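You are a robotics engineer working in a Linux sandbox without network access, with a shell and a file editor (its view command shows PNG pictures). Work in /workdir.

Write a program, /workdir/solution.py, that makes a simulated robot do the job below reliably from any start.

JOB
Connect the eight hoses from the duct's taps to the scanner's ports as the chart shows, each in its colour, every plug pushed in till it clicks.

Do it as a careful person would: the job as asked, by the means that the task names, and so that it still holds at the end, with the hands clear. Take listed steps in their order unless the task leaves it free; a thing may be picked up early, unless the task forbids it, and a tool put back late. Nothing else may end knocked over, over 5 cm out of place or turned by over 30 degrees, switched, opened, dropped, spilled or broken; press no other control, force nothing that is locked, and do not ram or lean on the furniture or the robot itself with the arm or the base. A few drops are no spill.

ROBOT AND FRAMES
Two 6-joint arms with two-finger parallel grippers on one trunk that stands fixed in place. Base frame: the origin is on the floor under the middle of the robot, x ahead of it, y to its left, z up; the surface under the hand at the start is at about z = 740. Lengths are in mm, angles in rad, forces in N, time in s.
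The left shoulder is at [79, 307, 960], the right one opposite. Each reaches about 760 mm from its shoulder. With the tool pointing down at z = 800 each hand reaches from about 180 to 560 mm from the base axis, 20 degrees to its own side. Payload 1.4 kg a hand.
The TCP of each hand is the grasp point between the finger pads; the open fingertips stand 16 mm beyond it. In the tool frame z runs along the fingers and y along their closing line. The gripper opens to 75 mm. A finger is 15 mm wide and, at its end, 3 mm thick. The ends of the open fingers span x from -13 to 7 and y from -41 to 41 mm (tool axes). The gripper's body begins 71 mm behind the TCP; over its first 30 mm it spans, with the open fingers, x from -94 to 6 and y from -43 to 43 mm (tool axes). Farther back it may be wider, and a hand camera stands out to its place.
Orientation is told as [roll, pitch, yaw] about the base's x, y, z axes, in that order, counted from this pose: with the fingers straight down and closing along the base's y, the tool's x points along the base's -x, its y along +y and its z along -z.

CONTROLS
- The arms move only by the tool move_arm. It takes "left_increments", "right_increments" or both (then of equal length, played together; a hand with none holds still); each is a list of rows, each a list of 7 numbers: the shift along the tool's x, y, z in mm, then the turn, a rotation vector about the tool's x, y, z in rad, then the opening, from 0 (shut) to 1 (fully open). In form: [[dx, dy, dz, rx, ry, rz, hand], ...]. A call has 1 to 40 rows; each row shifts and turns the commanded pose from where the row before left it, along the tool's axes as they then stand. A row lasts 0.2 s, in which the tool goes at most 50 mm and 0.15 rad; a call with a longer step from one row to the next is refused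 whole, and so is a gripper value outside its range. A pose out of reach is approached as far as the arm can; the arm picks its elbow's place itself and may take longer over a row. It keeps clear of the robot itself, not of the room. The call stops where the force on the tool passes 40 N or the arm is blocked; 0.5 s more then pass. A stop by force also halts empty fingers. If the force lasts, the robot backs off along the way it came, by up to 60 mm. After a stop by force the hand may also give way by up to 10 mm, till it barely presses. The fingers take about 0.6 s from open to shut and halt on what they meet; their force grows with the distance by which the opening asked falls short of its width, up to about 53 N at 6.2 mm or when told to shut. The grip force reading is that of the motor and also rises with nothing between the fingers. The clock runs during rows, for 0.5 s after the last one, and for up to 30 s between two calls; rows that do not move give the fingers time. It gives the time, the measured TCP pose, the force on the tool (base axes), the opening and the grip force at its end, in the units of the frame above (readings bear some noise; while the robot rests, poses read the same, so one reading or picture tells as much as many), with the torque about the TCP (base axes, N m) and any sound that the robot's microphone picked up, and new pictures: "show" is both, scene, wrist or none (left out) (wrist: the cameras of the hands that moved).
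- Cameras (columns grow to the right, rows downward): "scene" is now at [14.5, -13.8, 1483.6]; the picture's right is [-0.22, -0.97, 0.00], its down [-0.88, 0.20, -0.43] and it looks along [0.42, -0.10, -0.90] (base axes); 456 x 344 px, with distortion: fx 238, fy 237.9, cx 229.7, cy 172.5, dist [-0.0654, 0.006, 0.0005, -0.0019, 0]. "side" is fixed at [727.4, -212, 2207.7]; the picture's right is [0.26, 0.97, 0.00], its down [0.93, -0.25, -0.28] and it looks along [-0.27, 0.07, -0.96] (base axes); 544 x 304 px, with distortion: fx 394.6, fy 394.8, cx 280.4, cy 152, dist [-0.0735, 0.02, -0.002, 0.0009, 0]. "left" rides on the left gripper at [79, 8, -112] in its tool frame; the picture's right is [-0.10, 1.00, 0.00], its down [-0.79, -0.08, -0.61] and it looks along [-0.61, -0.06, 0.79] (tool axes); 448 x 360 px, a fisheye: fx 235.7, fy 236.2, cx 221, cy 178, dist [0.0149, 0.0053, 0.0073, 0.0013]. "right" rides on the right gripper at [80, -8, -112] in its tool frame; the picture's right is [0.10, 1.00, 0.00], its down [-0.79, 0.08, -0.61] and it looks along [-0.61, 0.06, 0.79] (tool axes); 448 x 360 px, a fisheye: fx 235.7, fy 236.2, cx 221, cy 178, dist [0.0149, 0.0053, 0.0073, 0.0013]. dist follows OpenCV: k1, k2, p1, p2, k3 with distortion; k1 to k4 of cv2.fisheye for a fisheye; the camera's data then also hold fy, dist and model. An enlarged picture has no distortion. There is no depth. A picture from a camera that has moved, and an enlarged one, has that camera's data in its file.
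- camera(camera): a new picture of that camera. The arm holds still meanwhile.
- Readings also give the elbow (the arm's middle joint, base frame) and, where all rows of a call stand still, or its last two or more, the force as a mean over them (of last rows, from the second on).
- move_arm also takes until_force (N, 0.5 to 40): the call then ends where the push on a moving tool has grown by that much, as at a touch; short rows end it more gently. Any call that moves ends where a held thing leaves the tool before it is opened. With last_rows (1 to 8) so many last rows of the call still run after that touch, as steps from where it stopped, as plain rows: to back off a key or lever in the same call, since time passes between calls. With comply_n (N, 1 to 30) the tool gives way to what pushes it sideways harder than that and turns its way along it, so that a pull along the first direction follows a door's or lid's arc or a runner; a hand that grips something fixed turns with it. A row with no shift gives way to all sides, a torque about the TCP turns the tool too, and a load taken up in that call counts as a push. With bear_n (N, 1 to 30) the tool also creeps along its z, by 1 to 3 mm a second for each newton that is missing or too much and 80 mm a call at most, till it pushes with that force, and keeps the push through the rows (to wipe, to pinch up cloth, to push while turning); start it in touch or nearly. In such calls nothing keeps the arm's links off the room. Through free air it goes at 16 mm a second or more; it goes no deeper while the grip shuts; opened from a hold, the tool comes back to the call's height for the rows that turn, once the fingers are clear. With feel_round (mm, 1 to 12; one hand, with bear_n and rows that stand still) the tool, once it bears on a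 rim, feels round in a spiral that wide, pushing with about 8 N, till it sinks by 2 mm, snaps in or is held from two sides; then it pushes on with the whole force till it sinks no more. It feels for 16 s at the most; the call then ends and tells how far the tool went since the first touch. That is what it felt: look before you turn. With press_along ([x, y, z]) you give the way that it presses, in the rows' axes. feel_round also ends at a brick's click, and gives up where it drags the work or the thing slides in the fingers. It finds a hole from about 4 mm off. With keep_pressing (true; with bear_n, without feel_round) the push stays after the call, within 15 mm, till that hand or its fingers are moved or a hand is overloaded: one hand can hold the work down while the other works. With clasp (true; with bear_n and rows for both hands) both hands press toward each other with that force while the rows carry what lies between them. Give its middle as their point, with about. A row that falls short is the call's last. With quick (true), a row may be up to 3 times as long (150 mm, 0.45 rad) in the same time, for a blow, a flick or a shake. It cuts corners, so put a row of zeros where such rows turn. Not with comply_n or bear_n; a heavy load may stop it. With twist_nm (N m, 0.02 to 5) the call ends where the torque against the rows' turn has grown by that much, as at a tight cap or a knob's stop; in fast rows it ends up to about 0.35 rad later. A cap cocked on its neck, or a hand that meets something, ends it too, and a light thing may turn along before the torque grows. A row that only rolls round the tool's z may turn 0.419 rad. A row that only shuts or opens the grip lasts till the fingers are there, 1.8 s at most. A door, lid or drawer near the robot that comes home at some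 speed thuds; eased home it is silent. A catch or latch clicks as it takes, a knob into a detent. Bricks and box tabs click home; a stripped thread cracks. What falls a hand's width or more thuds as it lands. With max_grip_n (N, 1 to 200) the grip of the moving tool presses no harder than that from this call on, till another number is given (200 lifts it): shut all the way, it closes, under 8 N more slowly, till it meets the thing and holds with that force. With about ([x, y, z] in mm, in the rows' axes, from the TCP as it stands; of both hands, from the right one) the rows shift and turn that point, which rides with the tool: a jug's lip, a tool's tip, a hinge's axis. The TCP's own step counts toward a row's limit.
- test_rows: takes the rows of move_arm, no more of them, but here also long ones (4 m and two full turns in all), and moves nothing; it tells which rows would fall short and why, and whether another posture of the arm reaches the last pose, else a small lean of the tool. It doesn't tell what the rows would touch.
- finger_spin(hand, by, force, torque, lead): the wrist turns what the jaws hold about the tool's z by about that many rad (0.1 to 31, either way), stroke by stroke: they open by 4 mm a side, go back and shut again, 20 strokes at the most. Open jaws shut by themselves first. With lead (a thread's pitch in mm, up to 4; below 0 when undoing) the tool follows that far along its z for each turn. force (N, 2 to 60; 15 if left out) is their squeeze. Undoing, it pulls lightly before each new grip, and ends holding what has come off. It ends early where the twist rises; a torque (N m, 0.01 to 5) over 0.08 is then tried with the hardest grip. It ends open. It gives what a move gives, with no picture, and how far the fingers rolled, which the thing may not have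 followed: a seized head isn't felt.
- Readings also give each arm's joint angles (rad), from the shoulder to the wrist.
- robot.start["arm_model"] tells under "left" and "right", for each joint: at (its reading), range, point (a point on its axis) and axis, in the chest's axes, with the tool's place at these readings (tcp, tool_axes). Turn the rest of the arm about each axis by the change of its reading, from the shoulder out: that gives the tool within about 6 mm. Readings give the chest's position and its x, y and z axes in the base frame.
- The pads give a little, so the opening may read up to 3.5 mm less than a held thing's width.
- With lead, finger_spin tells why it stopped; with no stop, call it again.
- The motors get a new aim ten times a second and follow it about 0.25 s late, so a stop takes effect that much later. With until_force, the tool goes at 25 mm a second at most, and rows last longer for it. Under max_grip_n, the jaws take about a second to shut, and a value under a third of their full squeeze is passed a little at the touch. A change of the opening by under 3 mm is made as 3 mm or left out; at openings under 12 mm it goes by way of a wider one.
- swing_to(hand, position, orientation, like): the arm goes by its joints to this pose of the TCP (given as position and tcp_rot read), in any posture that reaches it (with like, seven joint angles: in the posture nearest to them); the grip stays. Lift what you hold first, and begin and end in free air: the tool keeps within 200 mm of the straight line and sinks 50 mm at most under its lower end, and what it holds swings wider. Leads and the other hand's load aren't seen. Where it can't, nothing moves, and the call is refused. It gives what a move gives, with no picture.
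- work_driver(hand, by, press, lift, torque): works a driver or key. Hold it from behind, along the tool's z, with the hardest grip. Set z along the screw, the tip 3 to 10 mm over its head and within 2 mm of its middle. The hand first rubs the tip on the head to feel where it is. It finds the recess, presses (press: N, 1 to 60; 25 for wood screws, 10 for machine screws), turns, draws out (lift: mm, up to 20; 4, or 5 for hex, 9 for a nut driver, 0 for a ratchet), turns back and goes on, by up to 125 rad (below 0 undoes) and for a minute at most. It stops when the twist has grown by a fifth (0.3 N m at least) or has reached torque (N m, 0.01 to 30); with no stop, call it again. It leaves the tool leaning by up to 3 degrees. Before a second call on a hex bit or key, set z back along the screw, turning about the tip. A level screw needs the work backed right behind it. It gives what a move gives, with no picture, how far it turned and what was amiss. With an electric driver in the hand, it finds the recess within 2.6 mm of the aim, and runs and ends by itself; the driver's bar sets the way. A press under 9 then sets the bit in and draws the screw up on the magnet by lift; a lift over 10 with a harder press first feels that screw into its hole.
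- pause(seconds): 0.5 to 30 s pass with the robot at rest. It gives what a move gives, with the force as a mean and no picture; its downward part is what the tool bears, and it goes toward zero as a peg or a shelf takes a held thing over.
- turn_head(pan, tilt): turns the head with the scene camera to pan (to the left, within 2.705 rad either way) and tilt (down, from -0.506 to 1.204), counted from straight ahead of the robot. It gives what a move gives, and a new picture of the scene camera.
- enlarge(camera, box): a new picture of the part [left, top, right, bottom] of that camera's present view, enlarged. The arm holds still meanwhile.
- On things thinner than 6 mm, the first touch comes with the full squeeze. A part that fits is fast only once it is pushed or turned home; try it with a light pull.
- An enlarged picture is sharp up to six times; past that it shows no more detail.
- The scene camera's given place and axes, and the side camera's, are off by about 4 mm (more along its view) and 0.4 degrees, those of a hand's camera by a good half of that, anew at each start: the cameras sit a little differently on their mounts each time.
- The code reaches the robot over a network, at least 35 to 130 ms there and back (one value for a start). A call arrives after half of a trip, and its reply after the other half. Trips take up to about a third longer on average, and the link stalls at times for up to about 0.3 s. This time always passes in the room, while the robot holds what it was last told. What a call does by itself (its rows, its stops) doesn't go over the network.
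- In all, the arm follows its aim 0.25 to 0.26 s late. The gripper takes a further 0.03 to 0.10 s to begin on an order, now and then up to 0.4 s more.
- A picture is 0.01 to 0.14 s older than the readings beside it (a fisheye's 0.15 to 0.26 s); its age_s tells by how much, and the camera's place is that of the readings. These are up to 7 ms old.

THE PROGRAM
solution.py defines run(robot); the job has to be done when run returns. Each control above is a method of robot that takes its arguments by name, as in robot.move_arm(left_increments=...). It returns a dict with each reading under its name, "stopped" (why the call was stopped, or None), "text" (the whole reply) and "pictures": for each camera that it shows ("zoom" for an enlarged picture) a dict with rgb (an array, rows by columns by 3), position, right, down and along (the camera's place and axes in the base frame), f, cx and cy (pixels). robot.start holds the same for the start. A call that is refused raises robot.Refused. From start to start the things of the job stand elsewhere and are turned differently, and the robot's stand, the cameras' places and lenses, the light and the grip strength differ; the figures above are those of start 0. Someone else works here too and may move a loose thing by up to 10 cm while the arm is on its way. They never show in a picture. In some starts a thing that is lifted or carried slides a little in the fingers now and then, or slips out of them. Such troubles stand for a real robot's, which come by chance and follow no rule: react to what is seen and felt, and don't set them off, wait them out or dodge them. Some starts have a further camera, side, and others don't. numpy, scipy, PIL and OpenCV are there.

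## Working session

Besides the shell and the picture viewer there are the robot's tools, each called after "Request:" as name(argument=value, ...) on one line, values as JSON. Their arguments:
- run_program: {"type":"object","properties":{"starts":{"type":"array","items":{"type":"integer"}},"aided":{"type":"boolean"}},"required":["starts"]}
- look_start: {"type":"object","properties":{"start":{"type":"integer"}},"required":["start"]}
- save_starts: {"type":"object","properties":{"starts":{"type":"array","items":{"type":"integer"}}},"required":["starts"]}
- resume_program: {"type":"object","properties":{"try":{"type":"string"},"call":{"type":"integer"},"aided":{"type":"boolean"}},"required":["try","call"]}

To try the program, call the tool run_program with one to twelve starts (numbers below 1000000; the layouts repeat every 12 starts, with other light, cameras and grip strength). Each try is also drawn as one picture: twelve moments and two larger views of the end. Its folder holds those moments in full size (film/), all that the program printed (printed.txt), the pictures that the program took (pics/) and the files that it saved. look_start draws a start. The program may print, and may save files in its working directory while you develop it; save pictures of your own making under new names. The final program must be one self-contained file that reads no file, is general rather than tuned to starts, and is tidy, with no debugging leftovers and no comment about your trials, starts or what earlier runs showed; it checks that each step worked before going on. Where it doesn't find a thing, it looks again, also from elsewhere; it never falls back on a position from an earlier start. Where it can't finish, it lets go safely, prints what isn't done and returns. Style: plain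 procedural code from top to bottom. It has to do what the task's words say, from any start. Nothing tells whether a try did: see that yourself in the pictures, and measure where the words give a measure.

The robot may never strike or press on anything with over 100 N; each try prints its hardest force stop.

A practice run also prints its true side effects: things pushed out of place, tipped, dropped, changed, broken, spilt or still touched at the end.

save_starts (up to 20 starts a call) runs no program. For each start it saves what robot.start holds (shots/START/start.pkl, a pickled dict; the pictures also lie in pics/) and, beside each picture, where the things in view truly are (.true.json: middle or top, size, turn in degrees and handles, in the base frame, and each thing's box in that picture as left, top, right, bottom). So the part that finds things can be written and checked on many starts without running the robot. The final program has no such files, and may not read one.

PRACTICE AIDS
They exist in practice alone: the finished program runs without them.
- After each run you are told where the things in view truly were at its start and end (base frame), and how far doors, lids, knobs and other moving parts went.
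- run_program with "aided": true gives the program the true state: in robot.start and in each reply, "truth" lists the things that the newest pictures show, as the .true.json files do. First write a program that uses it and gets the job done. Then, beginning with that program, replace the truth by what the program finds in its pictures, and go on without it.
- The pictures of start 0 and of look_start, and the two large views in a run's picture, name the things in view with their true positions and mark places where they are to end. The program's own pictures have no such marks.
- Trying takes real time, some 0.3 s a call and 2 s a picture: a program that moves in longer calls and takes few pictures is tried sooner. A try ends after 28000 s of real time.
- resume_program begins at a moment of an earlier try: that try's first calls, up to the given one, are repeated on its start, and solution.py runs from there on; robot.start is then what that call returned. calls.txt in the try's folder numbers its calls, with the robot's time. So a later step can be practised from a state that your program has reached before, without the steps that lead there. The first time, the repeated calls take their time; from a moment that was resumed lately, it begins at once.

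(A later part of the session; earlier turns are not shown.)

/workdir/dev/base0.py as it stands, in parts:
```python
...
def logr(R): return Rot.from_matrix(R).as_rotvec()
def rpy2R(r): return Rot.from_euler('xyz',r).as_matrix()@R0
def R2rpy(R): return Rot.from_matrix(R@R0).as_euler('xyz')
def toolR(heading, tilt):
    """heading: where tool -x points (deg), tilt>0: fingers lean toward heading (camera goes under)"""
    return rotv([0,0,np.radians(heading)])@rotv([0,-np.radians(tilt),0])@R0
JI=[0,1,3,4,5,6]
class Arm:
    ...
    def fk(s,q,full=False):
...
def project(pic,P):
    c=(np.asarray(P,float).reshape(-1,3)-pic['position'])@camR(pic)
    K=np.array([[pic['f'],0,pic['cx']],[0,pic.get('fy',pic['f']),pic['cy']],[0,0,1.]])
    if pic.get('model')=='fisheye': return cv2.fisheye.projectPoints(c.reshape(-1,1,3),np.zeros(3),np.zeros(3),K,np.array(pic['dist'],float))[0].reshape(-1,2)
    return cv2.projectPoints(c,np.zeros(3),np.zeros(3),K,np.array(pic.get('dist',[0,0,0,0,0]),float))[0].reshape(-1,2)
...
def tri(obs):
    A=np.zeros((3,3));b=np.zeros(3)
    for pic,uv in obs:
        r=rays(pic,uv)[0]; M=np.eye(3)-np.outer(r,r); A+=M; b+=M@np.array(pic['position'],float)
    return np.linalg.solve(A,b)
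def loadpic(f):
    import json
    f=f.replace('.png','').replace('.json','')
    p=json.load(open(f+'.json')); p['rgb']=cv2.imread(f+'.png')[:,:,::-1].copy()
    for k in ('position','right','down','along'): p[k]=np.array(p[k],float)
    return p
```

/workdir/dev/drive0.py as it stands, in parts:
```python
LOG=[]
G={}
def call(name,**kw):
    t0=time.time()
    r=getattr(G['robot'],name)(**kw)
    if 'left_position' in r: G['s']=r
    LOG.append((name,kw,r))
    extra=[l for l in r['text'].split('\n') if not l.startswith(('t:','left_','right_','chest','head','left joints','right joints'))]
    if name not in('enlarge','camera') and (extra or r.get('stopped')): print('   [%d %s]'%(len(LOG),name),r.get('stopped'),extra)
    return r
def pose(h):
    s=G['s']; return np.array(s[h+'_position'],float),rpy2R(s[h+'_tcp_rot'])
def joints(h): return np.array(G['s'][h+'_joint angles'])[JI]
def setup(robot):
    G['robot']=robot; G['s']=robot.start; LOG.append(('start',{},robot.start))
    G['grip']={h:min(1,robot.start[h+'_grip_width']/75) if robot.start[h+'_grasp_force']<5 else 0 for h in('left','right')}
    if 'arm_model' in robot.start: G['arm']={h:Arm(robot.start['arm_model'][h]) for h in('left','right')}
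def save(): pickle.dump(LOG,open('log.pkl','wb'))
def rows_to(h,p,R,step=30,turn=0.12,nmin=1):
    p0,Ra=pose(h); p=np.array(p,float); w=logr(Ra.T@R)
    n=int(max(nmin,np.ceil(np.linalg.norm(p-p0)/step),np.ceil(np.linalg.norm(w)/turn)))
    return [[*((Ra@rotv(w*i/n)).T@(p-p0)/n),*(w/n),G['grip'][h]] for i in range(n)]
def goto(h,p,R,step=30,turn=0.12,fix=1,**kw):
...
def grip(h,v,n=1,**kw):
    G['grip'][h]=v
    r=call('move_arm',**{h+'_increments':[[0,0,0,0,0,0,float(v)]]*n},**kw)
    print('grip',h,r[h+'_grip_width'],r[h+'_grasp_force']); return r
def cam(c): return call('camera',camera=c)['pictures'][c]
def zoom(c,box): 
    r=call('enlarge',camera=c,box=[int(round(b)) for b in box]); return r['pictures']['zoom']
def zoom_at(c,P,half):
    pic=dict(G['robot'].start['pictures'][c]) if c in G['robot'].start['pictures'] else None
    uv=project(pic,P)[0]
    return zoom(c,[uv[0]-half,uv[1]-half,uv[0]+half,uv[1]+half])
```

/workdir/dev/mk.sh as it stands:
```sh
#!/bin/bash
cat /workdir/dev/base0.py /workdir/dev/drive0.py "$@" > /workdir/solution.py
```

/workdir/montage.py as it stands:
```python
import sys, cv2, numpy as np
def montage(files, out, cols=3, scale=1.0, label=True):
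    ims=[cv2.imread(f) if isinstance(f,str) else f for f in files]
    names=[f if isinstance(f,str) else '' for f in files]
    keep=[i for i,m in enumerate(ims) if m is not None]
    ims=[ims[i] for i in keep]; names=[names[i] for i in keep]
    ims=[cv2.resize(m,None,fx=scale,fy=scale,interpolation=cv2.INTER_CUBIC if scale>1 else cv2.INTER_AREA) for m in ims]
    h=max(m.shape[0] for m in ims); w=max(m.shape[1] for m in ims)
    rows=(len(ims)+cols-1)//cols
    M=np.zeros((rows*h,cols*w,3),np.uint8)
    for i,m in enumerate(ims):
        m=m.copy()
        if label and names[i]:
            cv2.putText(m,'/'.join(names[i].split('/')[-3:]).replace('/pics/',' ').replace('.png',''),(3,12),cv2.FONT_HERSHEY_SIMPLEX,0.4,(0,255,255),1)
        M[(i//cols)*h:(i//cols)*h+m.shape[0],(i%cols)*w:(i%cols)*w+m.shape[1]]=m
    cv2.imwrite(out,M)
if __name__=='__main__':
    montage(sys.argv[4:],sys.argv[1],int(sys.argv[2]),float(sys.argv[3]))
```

View /workdir/tmp/m.png

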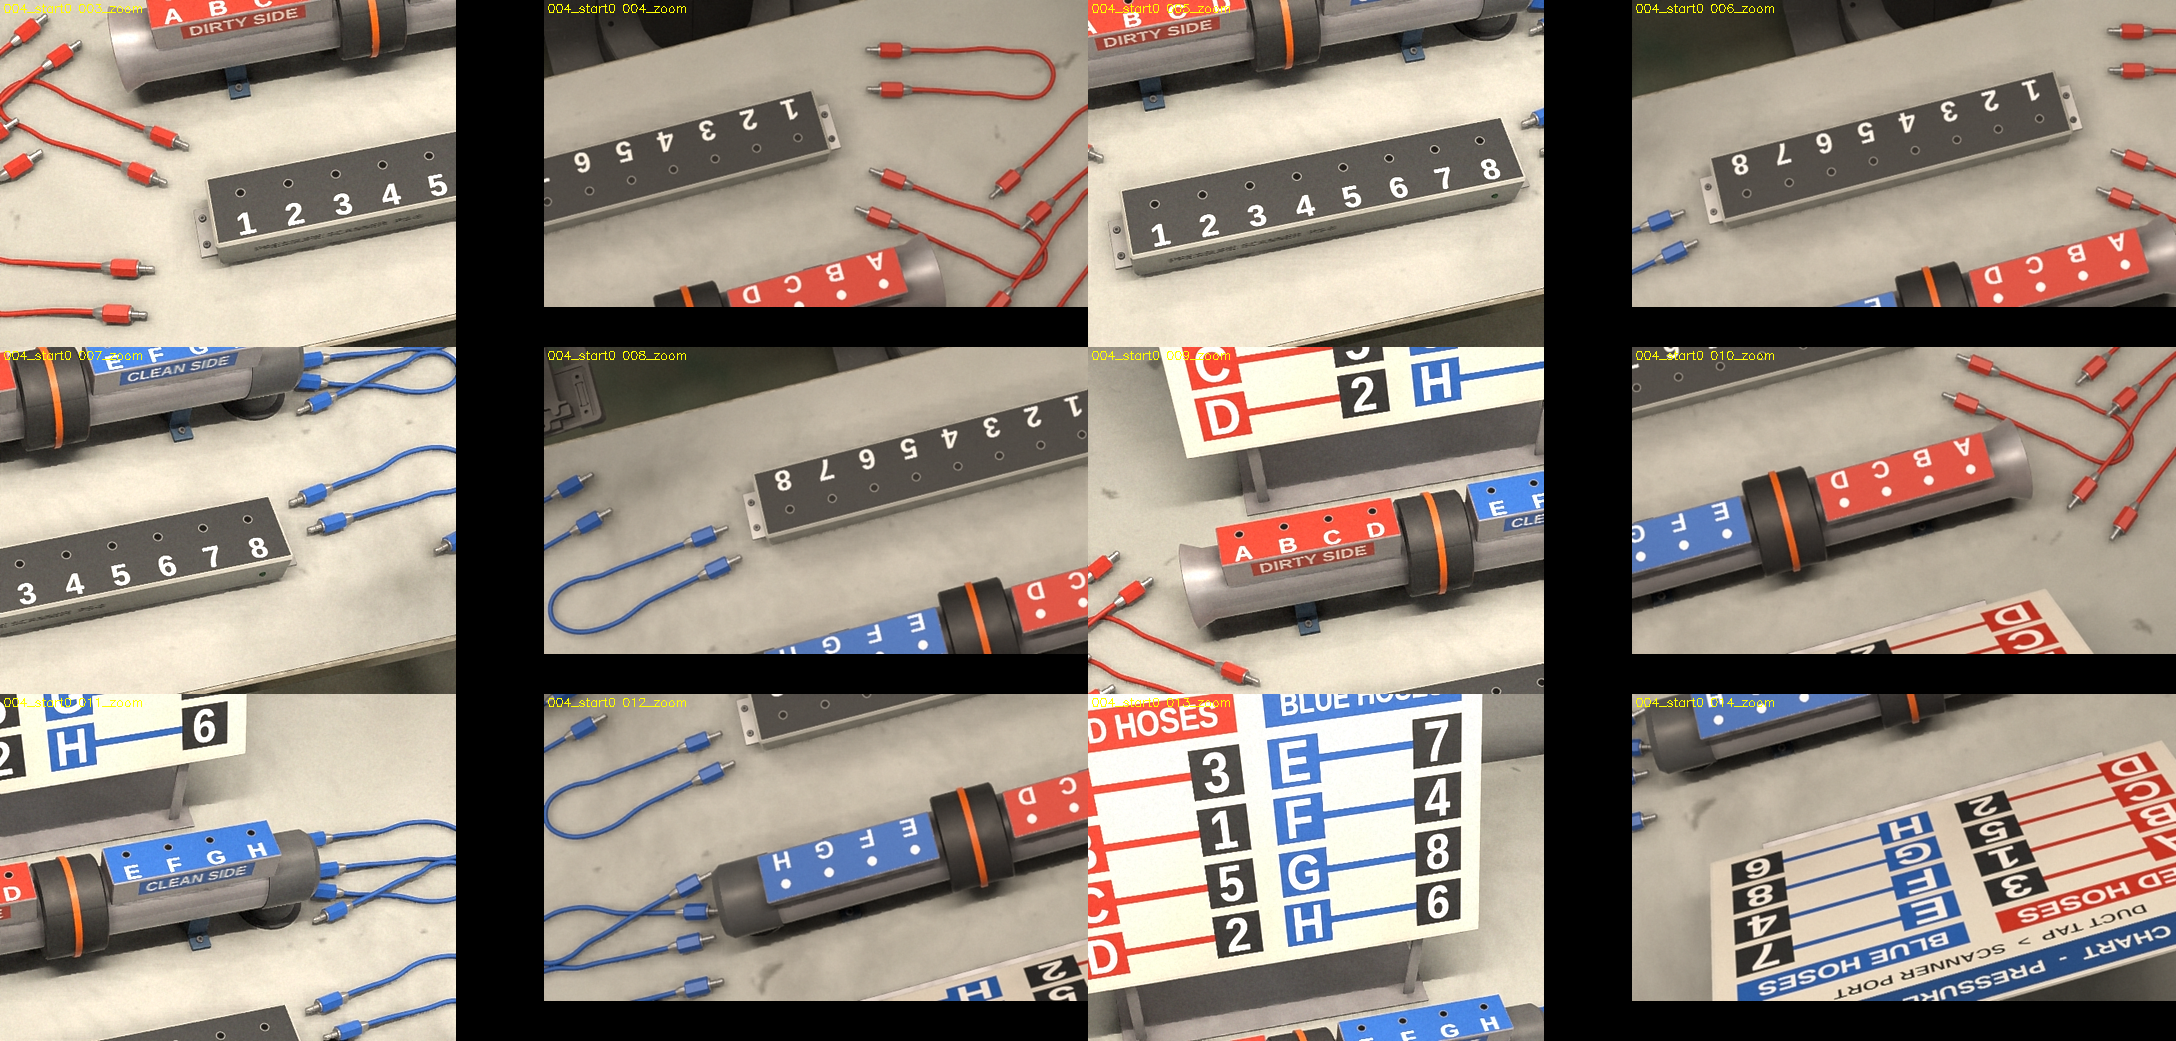

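```bash
cd /workdir/dev; cat > t1.py <<'E'
from base0 import *
D='../runs/004_start0/pics/'
P={i:loadpic(D+'%03d_zoom'%i) for i in range(3,15)}
def o(i,x,y):
    k=i-3; return P[i],(x-544*(k%4),y-347*(k//4))
sc=[(1154.5,204),(1202.5,194.5),(1250,185.5),(1297,176.5),(1343,167.5),(1389,158.5),(1434.5,149.5),(1480,141)]
sd=[(2039.5,118.5),(1998.5,129),(1957,139.5),(1915.5,150.5),(1873.5,161),(1831.5,172),(1789.5,182.5),(1747,193.5)]
X=np.array([tri([o(5,*a),o(6,*b)]) for a,b in zip(sc,sd)]); print(X, np.linalg.norm(np.diff(X,axis=0),axis=1))
a=[(1239,534.5),(1284,526.5),(1328.5,519),(1372,511)]; b=[(1971,469),(1929,480),(1886.5,491),(1844,502)]
Y=[tri([o(9,*u),o(10,*v)]) for u,v in zip(a,b)]
a=[(126,854.5),(168,847),(210,840),(251,833)]; b=[(915,849.5),(872,861),(829,872),(786,883.5)]
Y+=[tri([o(11,*u),o(12,*v)]) for u,v in zip(a,b)]
Y=np.array(Y); print(Y,np.linalg.norm(np.diff(Y,axis=0),axis=1)); print(Y.mean(0)-X.mean(0))
print('scanner corners',[tri([o(5,*u),o(6,*v)]) for u,v in [((1122,191),(2069,129)),((1132,252),(2054,72)),((1500,119),(1724,218)),((1522,177),(1711,158))]])
print('plug',tri([o(3,125,268),o(4,892,90)]),tri([o(3,125,314),o(4,892,50)]),tri([o(3,161,137),o(4,878,218)]))
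print('chart',tri([o(13,1478,929),o(14,1711,862)]),tri([o(9,1187,458),o(10,2049,590)]),tri([o(13,1437,740),o(14,1759,955)]),tri([o(13,1438,902),o(14,1757,866)]))
print('ring top',tri([o(9,1432,500),o(10,1784,510)]))
E
python3 t1.py
```

```text
[[ 381.31   -9.02  777.25]
 [ 381.27  -51.16  777.11]
 [ 381.    -93.42  776.6 ]
 [ 381.07 -135.72  775.68]
 [ 380.83 -177.88  775.56]
 [ 380.86 -220.29  775.06]
 [ 380.58 -262.42  775.39]
 [ 380.36 -305.08  774.73]] [42.14 42.26 42.31 42.16 42.41 42.13 42.67]
[[ 549.52   18.6   844.96]
 [ 549.43  -21.6   845.04]
 [ 549.19  -61.86  844.71]
 [ 549.06 -101.84  845.08]
 [ 549.34 -212.29  843.9 ]
 [ 549.39 -252.59  843.83]
 [ 548.9  -292.85  843.8 ]
 [ 548.86 -332.9   843.42]] [ 40.2   40.25  39.99 110.46  40.3   40.26  40.05]
[168.3   -0.29  68.42]
scanner corners [array([399.28,  16.07, 778.87]), array([339.67,  17.56, 779.39]), array([ 398.43, -331.31,  774.4 ]), array([ 337.06, -330.5 ,  773.78])]
plug [348.99 102.29 742.43] [307.71 111.34 741.2 ] [472.48  51.54 743.8 ]
chart [ 667.54 -370.19  823.34] [670.54  56.95 823.45] [ 753.29 -329.72  974.71] [ 682.83 -327.59  852.89]
ring top [ 543.27 -156.28  852.19]
```

```bash
cd /workdir/dev; cat > t2.py <<'E'
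from base0 import *
import json,glob
from scipy.optimize import least_squares
# true plug middles projected with the read camera pose versus the true boxes
for s in range(12):
  for h in('left','right'):
    pic=loadpic(f'../shots/{s}/pics/000_{h}')
    T=[t for t in json.load(open(f'../shots/{s}/pics/000_{h}.true.json'))['things'] if 'plug' in t['name'] and 'box' in t]
    if not T: continue
    uv=project(pic,[t['centre'] for t in T]); b=np.array([t['box'] for t in T]); c=(b[:,:2]+b[:,2:])/2
    print(s,h,len(T),(c-uv).mean(0),(c-uv).std(0))
pic=loadpic('../shots/0/pics/000_right')
im=cv2.resize(pic['rgb'][:,:,::-1],None,fx=3,fy=3,interpolation=cv2.INTER_CUBIC)
for t in json.load(open(f'../shots/0/pics/000_right.true.json'))['things']:
    if 'plug' in t['name']:
        u=project(pic,t['centre'])[0]*3+1; cv2.circle(im,(int(u[0]),int(u[1])),4,(0,255,0),-1)
cv2.imwrite('../tmp/m.png',im)
E
python3 t2.py
cat > t3.py <<'E'
from base0 import *
d=pickle.load(open('../shots/0/start.pkl','rb'))
A={h:Arm(d['arm_model'][h]) for h in('left','right')}
L=pickle.load(open('../runs/004_start0/log.pkl','rb'))
for n,k,r in L:
    if n=='move_arm':
        h='left' if 'left_increments' in k else 'right'
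        p,R=A[h].fk(np.array(r[h+'_joint angles'])[JI]); print(h,p-r[h+'_position'],np.degrees(logr(R@rpy2R(r[h+'_tcp_rot']).T)))
for s in range(4):
    d=pickle.load(open(f'../shots/{s}/start.pkl','rb'))
    for h in('left','right'):
        a=Arm(d['arm_model'][h]); p,R,P,Ax=a.fk(np.array([0,0,np.pi/2,np.pi/2,np.pi/2,0]),True); print(h,p,R2rpy(R),P.ravel())
E
python3 t3.py | tail -22
```

```text
0 left 7 [-7.62 -7.14] [0.62 0.63]
0 right 8 [-10.47   8.71] [3.6  2.59]
1 left 6 [-3.69 -3.34] [2.25 0.76]
1 right 8 [-8.55 -6.79] [0.88 1.36]
2 left 8 [14.27 -2.94] [2.27 1.43]
2 right 8 [-7.76  2.79] [2.03 5.08]
3 left 5 [-1.29  2.04] [0.55 0.54]
3 right 9 [-0.13  5.87] [2.58 4.92]
4 left 6 [ 3.35 16.08] [1.66 3.06]
4 right 8 [-2.7  -1.47] [1.46 4.28]
5 left 6 [-6.36  9.89] [1.76 1.05]
5 right 8 [-4.18  2.15] [2.26 1.73]
6 left 5 [ 1.92 -5.48] [0.56 1.08]
6 right 8 [ 2.26 -0.67] [1.03 4.22]
7 left 8 [-0.23 -0.89] [0.57 1.18]
7 right 10 [ 5.09 11.66] [2.64 5.74]
8 left 10 [-9.09  4.16] [1.27 0.75]
8 right 9 [-15.07  -4.57] [1.3 2.5]
9 left 7 [-1.04  2.16] [ 2.54 12.21]
9 right 8 [12.83 -4.49] [ 3.9  11.17]
10 left 7 [10.77  8.86] [0.96 1.83]
10 right 8 [ -4.14 -10.34] [2.47 6.86]
11 left 8 [-11.33  -9.58] [0.87 0.95]
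11 right 10 [-2.48 -3.14] [1.09 1.72]
right [-0.16 -0.09 -0.12] [ 0.04 -0.02  0.01]
right [-0.05  0.08  0.11] [ 0.05 -0.02 -0.11]
right [-0.25 -0.15 -0.04] [-0.03  0.06 -0.11]
right [-0.6   0.05  0.29] [0.   0.08 0.06]
right [-0.24  0.34  0.05] [0.01 0.04 0.06]
right [ 0.08 -0.02  0.5 ] [ 0.01 -0.08 -0.05]
right [ 0.1  -0.28  0.18] [-0.04  0.   -0.06]
right [-0.16  0.36  0.07] [0.07 0.03 0.08]
right [ 0.24 -0.39  0.07] [-0.05 -0.    0.01]
right [ 0.09  0.34 -0.3 ] [0.03 0.09 0.06]
right [ 0.09  0.16 -0.22] [ 0.02 -0.03  0.18]
right [-0.14 -0.56 -0.12] [-0.09 -0.03  0.06]
right [-0.22  0.12  0.22] [-0.06 -0.1   0.02]
right [0.08 0.07 0.31] [ 0.02 -0.12 -0.06]
left [ 281.02  300.   1043.62] [-0.  0. -0.] [  60.    300.    919.1    80.    300.02  960.     80.02  299.96 1223.99  325.01  299.94 1283.96  364.56  300.01 1209.97  325.03  299.96 1174.66]
right [ 281.01 -299.99 1043.68] [-0. -0.  0.] [  60.   -300.    919.1    80.02 -299.93  960.     79.93 -299.97 1224.01  324.95 -299.98 1283.96  364.51 -299.94 1210.04  325.   -299.95 1174.75]
left [ 281.05  300.02 1043.73] [-0. -0. -0.] [  60.    300.    919.1    80.04  299.98  960.     80.01  299.98 1224.02  325.    300.01 1283.95  364.54  299.98 1210.03  325.01  300.   1174.65]
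right [ 281.   -299.97 1043.72] [ 0. -0.  0.] [  60.   -300.    919.1    79.94 -299.96  960.     79.94 -299.95 1224.01  324.96 -299.97 1283.97  364.5  -300.04 1210.02  324.96 -299.97 1174.67]
left [ 280.94  300.01 1043.69] [-0.  0.  0.] [  60.    300.    919.1    80.02  299.94  960.     80.02  299.97 1224.01  325.01  300.02 1283.91  364.53  300.05 1209.91  325.01  300.04 1174.71]
right [ 281.05 -299.94 1043.71] [ 0. -0. -0.] [  60.   -300.    919.1    80.   -300.01  960.     79.96 -299.93 1224.    324.95 -299.92 1284.    364.45 -299.94 1210.02  325.01 -299.96 1174.7 ]
left [ 281.01  299.98 1043.71] [ 0.  0. -0.] [  60.    300.    919.1    79.95  299.97  960.     80.01  299.95 1224.05  325.08  299.99 1283.99  364.49  299.98 1210.04  325.    299.95 1174.69]
right [ 280.98 -299.98 1043.65] [0. 0. 0.] [  60.   -300.    919.1    80.01 -299.97  960.     80.04 -299.99 1223.97  325.02 -299.94 1283.97  364.48 -299.95 1209.94  325.02 -300.02 1174.67]
```

View /workdir/tmp/m.png

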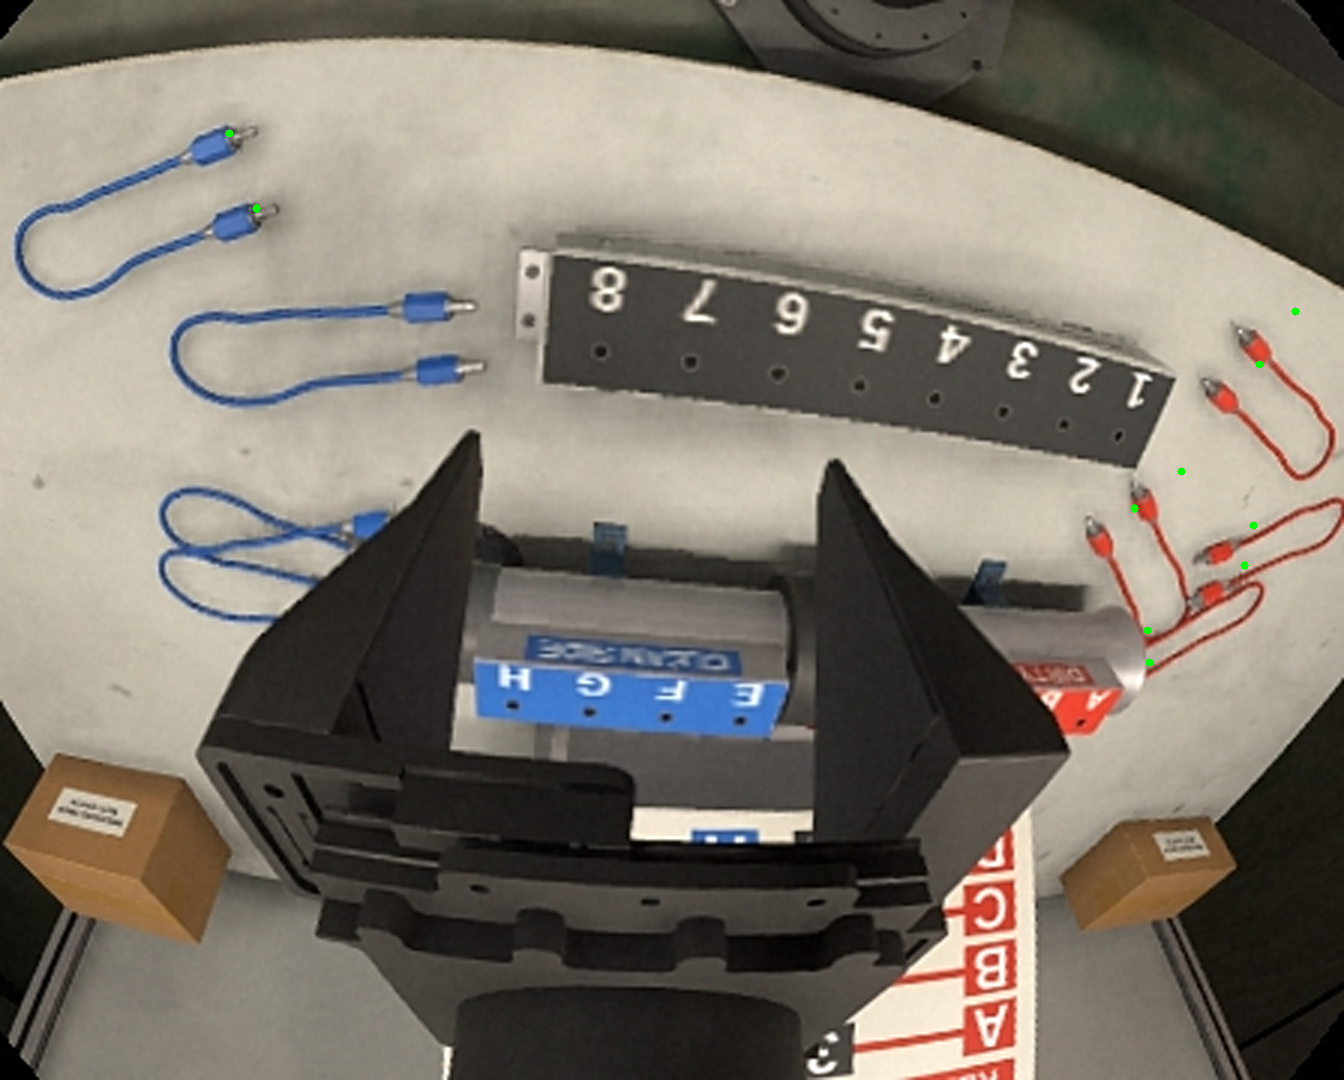

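```bash
cd /workdir/dev; cat >> drive0.py <<'E'
def truth(n=16,pre=''):
    for t in LOG[-1][2].get('truth',[])[:n]:
        if 'plug' in t['name']: print(pre,t['name'],t['centre'],t['yaw'],t['tilt'])
def tipzoom(h): return zoom(h,[171,120,271,220])
E
cat > e2.py <<'E'
def run(robot):
    setup(robot)
    goto('right',[250,-480,1000],toolR(0,0),fix=0)
    R=toolR(74,-35); P=np.array([354,104,747.])
    G['grip']['left']=0.45
    goto('left',[330,200,900],toolR(40,-10),fix=0)
    goto('left',P-R[:,2]*10+[0,0,60],R); cam('left'); zoom_at('scene',P+[0,50,40],45)
    goto('left',P-R[:,2]*10+[0,0,20],R); tipzoom('left'); zoom_at('scene',P,40)
    goto('left',P-R[:,2]*9+[0,0,2],R); tipzoom('left'); zoom_at('scene',P,40); zoom_at('side',P,40)
    grip('left',0); tipzoom('left'); truth(3)
    goto('left',P+[0,0,100],R,fix=0); tipzoom('left'); truth(3); zoom_at('scene',P+[0,0,60],60)
    goto('left',P+[0,0,250],R,fix=0); tipzoom('left'); truth(3); zoom_at('scene',P+[0,0,120],80)
    goto('left',[340,100,1130],toolR(0,55),fix=0); tipzoom('left'); truth(3); cam('scene')
    for i in range(6):
        call('pause',seconds=0.5); cam('scene'); truth(3)
    goto('right',[330,-120,900],toolR(80,70),fix=0); cam('right');  truth(3)
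    save()
E
./mk.sh e2.py
```

```text
(no output)
```

Request:
run_program(starts=[0], aided=true)

```text
start 0: the program ran to its end; ended at 29 s after 40 calls; force stops 0; side effects: red test hose b is still touched; picture: runs/005_start0/film.png
truly, at the start (base frame, mm): red test hose middle [361.0, 207.0, 744.0]; red hose plug middle [313.0, 116.0, 747.0], turned 165.0 degrees; red hose plug middle [354.0, 104.0, 747.0], turned 164.0 degrees; red test hose middle [519.0, 147.0, 744.0]; red hose plug middle [442.0, 79.0, 747.0], turned 143.0 degrees; red hose plug middle [476.0, 54.0, 747.0], turned 143.0 degrees; red test hose middle [452.0, 288.0, 744.0]; red hose plug middle [477.0, 189.0, 747.0], turned -153.0 degrees; red hose plug middle [516.0, 208.0, 747.0], turned -153.0 degrees; red test hose middle [552.0, 238.0, 745.0]; red hose plug middle [591.0, 142.0, 747.0], turned -147.0 degrees; red hose plug middle [630.0, 171.0, 747.0], turned -143.0 degrees; blue test hose middle [347.0, -593.0, 744.0]; blue hose plug middle [300.0, -502.0, 747.0], turned 16.0 degrees; blue hose plug middle [340.0, -490.0, 747.0], turned 16.0 degrees; blue test hose middle [416.0, -480.0, 744.0]
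truly, at the end (base frame, mm): red test hose middle [371.0, 162.0, 1122.0]; red hose plug middle [359.0, 154.0, 974.0], turned 66.0 degrees; red hose plug middle [340.0, 93.0, 1132.0], turned 92.0 degrees; red test hose middle [519.0, 147.0, 744.0]; red hose plug middle [442.0, 79.0, 747.0], turned 143.0 degrees; red hose plug middle [476.0, 54.0, 747.0], turned 143.0 degrees; red test hose middle [452.0, 288.0, 744.0]; red hose plug middle [477.0, 189.0, 747.0], turned -153.0 degrees; red hose plug middle [516.0, 208.0, 747.0], turned -153.0 degrees; red test hose middle [552.0, 238.0, 745.0]; red hose plug middle [591.0, 142.0, 747.0], turned -147.0 degrees; red hose plug middle [630.0, 171.0, 747.0], turned -143.0 degrees; blue test hose middle [347.0, -593.0, 744.0]; blue hose plug middle [300.0, -502.0, 747.0], turned 16.0 degrees; blue hose plug middle [340.0, -490.0, 747.0], turned 16.0 degrees; blue test hose middle [416.0, -480.0, 744.0]
 1.58 -0.65] t 2.2
goto left [330. 200. 900.] err [2.7 2.5 4.5] [ 0.1  -0.56  0.16] F [-2.4, 0.4, 0.4] q [0.15 0.3  1.82 1.13 1.44 0.85] t 4.3
goto left [355.58 109.51 815.19] err [-0.38  0.09 -0.89] [ 0.23 -0.21  0.01] F [-0.4, -0.2, 1.8] q [0.19 0.58 2.03 0.59 0.97 1.47] t 6.3
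goto left [355.58 109.51 815.19] err [-0.48 -0.41 -0.79] [ 0.23 -0.21  0.01] F [-0.3, -0.5, 0.7] q [0.19 0.58 2.03 0.59 0.97 1.47] t 7.0
goto left [355.58 109.51 775.19] err [-0.38 -1.21  0.31] [-0.05  0.26  0.03] F [0.5, 0.1, 1.5] q [0.19 0.7  2.03 0.47 0.96 1.47] t 8.1
goto left [355.58 109.51 775.19] err [-0.48 -0.91 -0.09] [-0.03  0.35  0.02] F [-0.2, 0.0, 0.9] q [0.19 0.7  2.03 0.47 0.96 1.47] t 8.9
goto left [355.42 108.96 756.37] err [-2.12 -0.26  1.63] [-0.22  0.74  0.02] F [-1.5, 1.5, 3.0] q [0.19 0.76 2.03 0.42 0.96 1.46] t 9.8
goto left [355.42 108.96 756.37] err [-2.02 -0.06  1.53] [-0.35  0.68  0.09] F [-1.7, 2.5, 3.3] q [0.19 0.76 2.03 0.42 0.95 1.46] t 10.6
grip left 15.0 52.8
 red hose plug [313.0, 116.0, 747.0] 165.0 90
 red hose plug [354.0, 104.0, 747.0] 167.0 90
goto left [354. 104. 847.] err [ -2.9   0.1 -11.2] [0.12 0.45 0.1 ] F [0.9, 0.4, -2.0] q [0.21 0.52 2.02 0.65 0.96 1.49] t 12.9
 red hose plug [308.0, 115.0, 749.0] 157.0 83
 red hose plug [351.0, 100.0, 824.0] 167.0 90
goto left [354. 104. 997.] err [ 0.9 -0.2 -0.9] [ 0.28  0.6  -0.03] F [-0.5, 1.2, -0.8] q [0.21 0.28 1.66 1.26 0.96 1.49] t 14.8
 red hose plug [329.0, 187.0, 761.0] 76.0 25
 red hose plug [354.0, 99.0, 984.0] 167.0 89
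goto left [ 340.  100. 1130.] err [-4.  -1.2  3.4] [ 0.   -0.52  0.23] F [1.6, -1.2, 1.9] q [ 0.89 -0.16  1.57  0.99  2.27  0.61] t 18.9
 red hose plug [360.0, 161.0, 998.0] 73.0 10
 red hose plug [340.0, 93.0, 1133.0] 92.0 4
 red hose plug [360.0, 155.0, 983.0] 68.0 12
 red hose plug [340.0, 93.0, 1132.0] 92.0 3
 red hose plug [360.0, 155.0, 978.0] 67.0 11
 red hose plug [340.0, 93.0, 1132.0] 92.0 3
 red hose plug [359.0, 154.0, 974.0] 66.0 11
 red hose plug [340.0, 93.0, 1132.0] 92.0 3
 red hose plug [359.0, 154.0, 974.0] 66.0 11
 red hose plug [340.0, 93.0, 1132.0] 92.0 3
 red hose plug [359.0, 154.0, 974.0] 66.0 11
 red hose plug [340.0, 93.0, 1132.0] 92.0 3
 red hose plug [359.0, 154.0, 974.0] 66.0 11
 red hose plug [340.0, 93.0, 1132.0] 92.0 3
goto right [ 330. -120.  900.] err [ 4.1 -1.2  4.4] [-0.09 -1.05 -0.63] F [-0.6, -0.9, 1.6] q [ 0.16 -0.04  2.58 -0.16  0.49 -0.76] t 29.4
 red hose plug [359.0, 154.0, 974.0] 66.0 11
 red hose plug [340.0, 93.0, 1132.0] 92.0 3
```

```bash
cd /workdir; R=$(ls -d runs/* | tail -1); cut -c1-220 $R/printed.txt; python3 montage.py tmp/m.png 5 0.8 $(ls $R/pics/*.png | tail -n +5)
```

```text
goto right [ 250. -480. 1000.] err [-1.   1.3 -0.5] [-0.17  0.11  0.  ] F [-1.5, 1.7, -1.0] q [-0.65  0.08  1.66  1.4   1.58 -0.65] t 2.2
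goto left [330. 200. 900.] err [2.7 2.5 4.5] [ 0.1  -0.56  0.16] F [-2.4, 0.4, 0.4] q [0.15 0.3  1.82 1.13 1.44 0.85] t 4.3
goto left [355.58 109.51 815.19] err [-0.38  0.09 -0.89] [ 0.23 -0.21  0.01] F [-0.4, -0.2, 1.8] q [0.19 0.58 2.03 0.59 0.97 1.47] t 6.3
goto left [355.58 109.51 815.19] err [-0.48 -0.41 -0.79] [ 0.23 -0.21  0.01] F [-0.3, -0.5, 0.7] q [0.19 0.58 2.03 0.59 0.97 1.47] t 7.0
goto left [355.58 109.51 775.19] err [-0.38 -1.21  0.31] [-0.05  0.26  0.03] F [0.5, 0.1, 1.5] q [0.19 0.7  2.03 0.47 0.96 1.47] t 8.1
goto left [355.58 109.51 775.19] err [-0.48 -0.91 -0.09] [-0.03  0.35  0.02] F [-0.2, 0.0, 0.9] q [0.19 0.7  2.03 0.47 0.96 1.47] t 8.9
goto left [355.42 108.96 756.37] err [-2.12 -0.26  1.63] [-0.22  0.74  0.02] F [-1.5, 1.5, 3.0] q [0.19 0.76 2.03 0.42 0.96 1.46] t 9.8
goto left [355.42 108.96 756.37] err [-2.02 -0.06  1.53] [-0.35  0.68  0.09] F [-1.7, 2.5, 3.3] q [0.19 0.76 2.03 0.42 0.95 1.46] t 10.6
grip left 15.0 52.8
 red hose plug [313.0, 116.0, 747.0] 165.0 90
 red hose plug [354.0, 104.0, 747.0] 167.0 90
goto left [354. 104. 847.] err [ -2.9   0.1 -11.2] [0.12 0.45 0.1 ] F [0.9, 0.4, -2.0] q [0.21 0.52 2.02 0.65 0.96 1.49] t 12.9
 red hose plug [308.0, 115.0, 749.0] 157.0 83
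 red hose plug [351.0, 100.0, 824.0] 167.0 90
goto left [354. 104. 997.] err [ 0.9 -0.2 -0.9] [ 0.28  0.6  -0.03] F [-0.5, 1.2, -0.8] q [0.21 0.28 1.66 1.26 0.96 1.49] t 14.8
 red hose plug [329.0, 187.0, 761.0] 76.0 25
 red hose plug [354.0, 99.0, 984.0] 167.0 89
goto left [ 340.  100. 1130.] err [-4.  -1.2  3.4] [ 0.   -0.52  0.23] F [1.6, -1.2, 1.9] q [ 0.89 -0.16  1.57  0.99  2.27  0.61] t 18.9
 red hose plug [360.0, 161.0, 998.0] 73.0 10
 red hose plug [340.0, 93.0, 1133.0] 92.0 4
 red hose plug [360.0, 155.0, 983.0] 68.0 12
 red hose plug [340.0, 93.0, 1132.0] 92.0 3
 red hose plug [360.0, 155.0, 978.0] 67.0 11
 red hose plug [340.0, 93.0, 1132.0] 92.0 3
 red hose plug [359.0, 154.0, 974.0] 66.0 11
 red hose plug [340.0, 93.0, 1132.0] 92.0 3
 red hose plug [359.0, 154.0, 974.0] 66.0 11
 red hose plug [340.0, 93.0, 1132.0] 92.0 3
 red hose plug [359.0, 154.0, 974.0] 66.0 11
 red hose plug [340.0, 93.0, 1132.0] 92.0 3
 red hose plug [359.0, 154.0, 974.0] 66.0 11
 red hose plug [340.0, 93.0, 1132.0] 92.0 3
goto right [ 330. -120.  900.] err [ 4.1 -1.2  4.4] [-0.09 -1.05 -0.63] F [-0.6, -0.9, 1.6] q [ 0.16 -0.04  2.58 -0.16  0.49 -0.76] t 29.4
 red hose plug [359.0, 154.0, 974.0] 66.0 11
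 red hose plug [340.0, 93.0, 1132.0] 92.0 3
```

View /workdir/tmp/m.png

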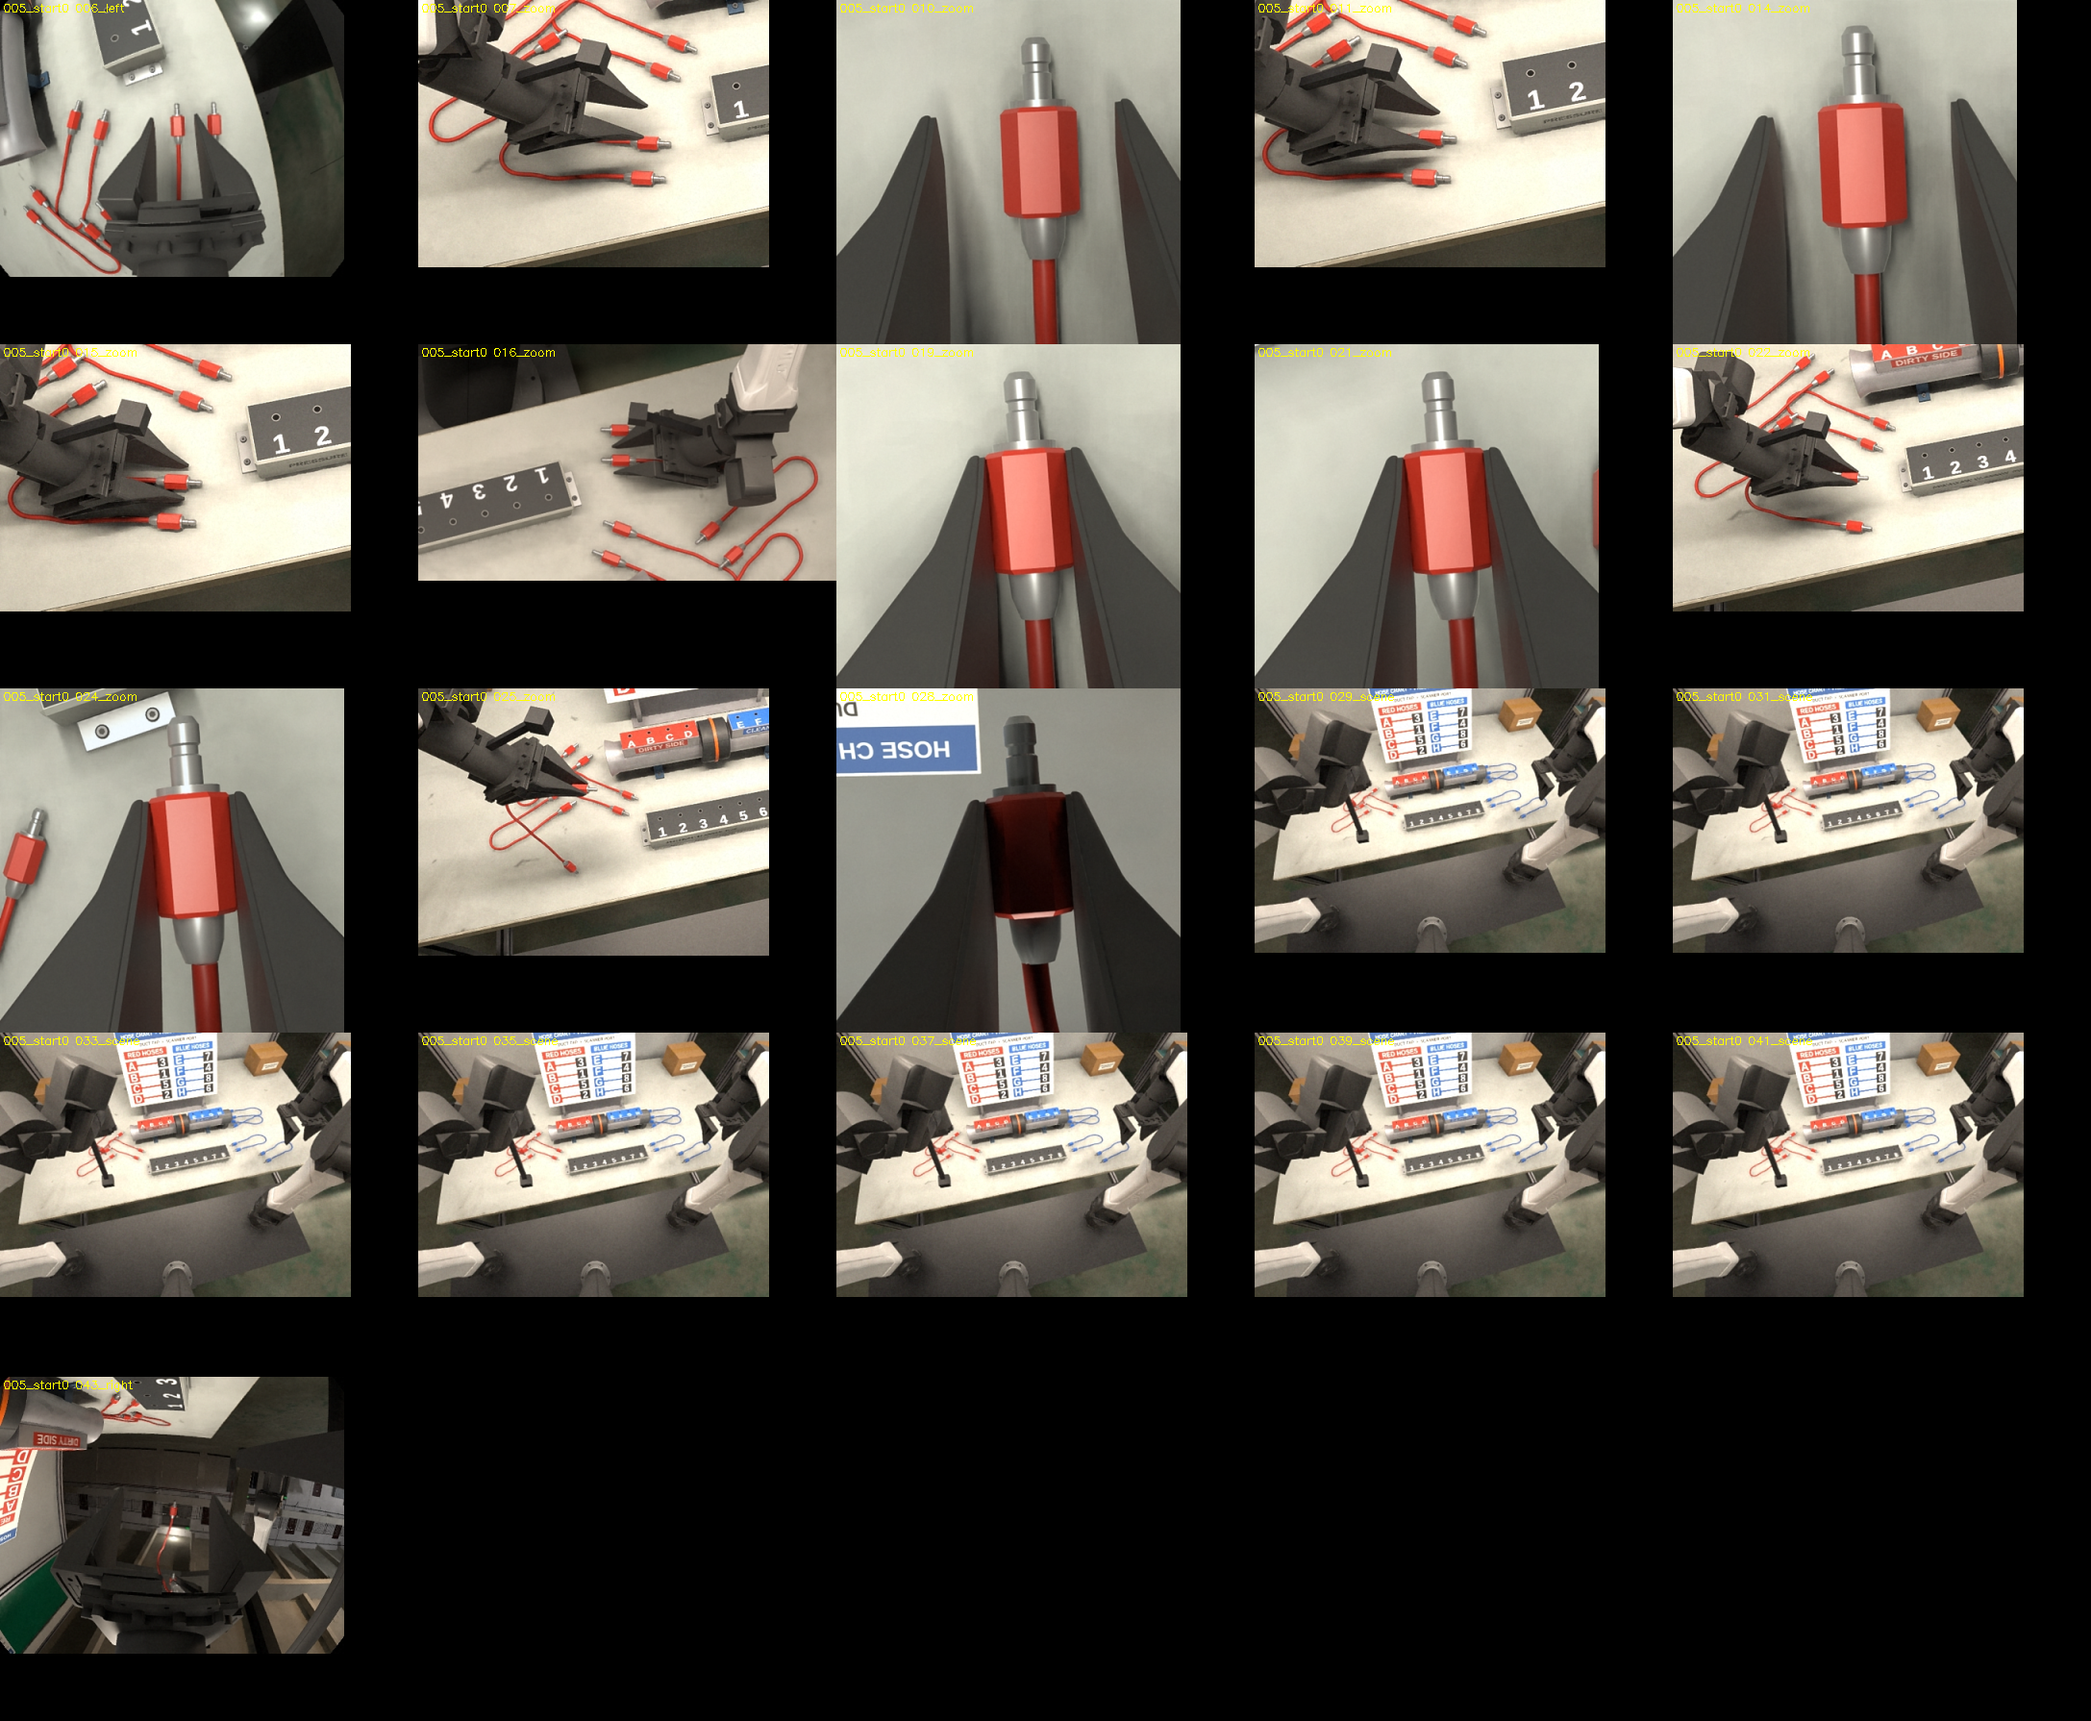

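```bash
cd /workdir/dev; cat >> drive0.py <<'E'
def goto2(T,step=35,turn=0.13,**kw):
    n=max(len(rows_to(h,*T[h],step,turn)) for h in T)
    r=call('move_arm',**{h+'_increments':[[float(x) for x in w] for w in rows_to(h,*T[h],step,turn,n)] for h in T},**kw)
    for h in T:
        pp,RR=pose(h); print('goto',h,np.array(T[h][0],float),'err',pp-T[h][0],np.degrees(logr(RR@T[h][1].T)),'F',r[h+'_force'],'q',joints(h),'t',r['t'])
    return r
E
cat > e3.py <<'E'
def run(robot):
    setup(robot)
    goto2({'left':([200,520,1000],toolR(0,0)),'right':([200,-520,1000],toolR(0,0))})
    r=call('turn_head',pan=-0.1,tilt=0.95); pic=r['pictures']['scene']
    for P,half in (([460,-80,780],75),([450,300,740],95),([450,-450,740],95),([730,-80,950],80)):
        uv=project(pic,P)[0]; zoom('scene',[uv[0]-half,uv[1]-half*.75,uv[0]+half,uv[1]+half*.75])
    goto2({'left':([380,130,950],toolR(-30,20)),'right':([380,-280,950],toolR(30,20))},show='wrist')
    zoom('left',[100,20,340,260]); zoom('right',[100,20,340,260])
    save()
E
./mk.sh e3.py
```

```text
(no output)
```

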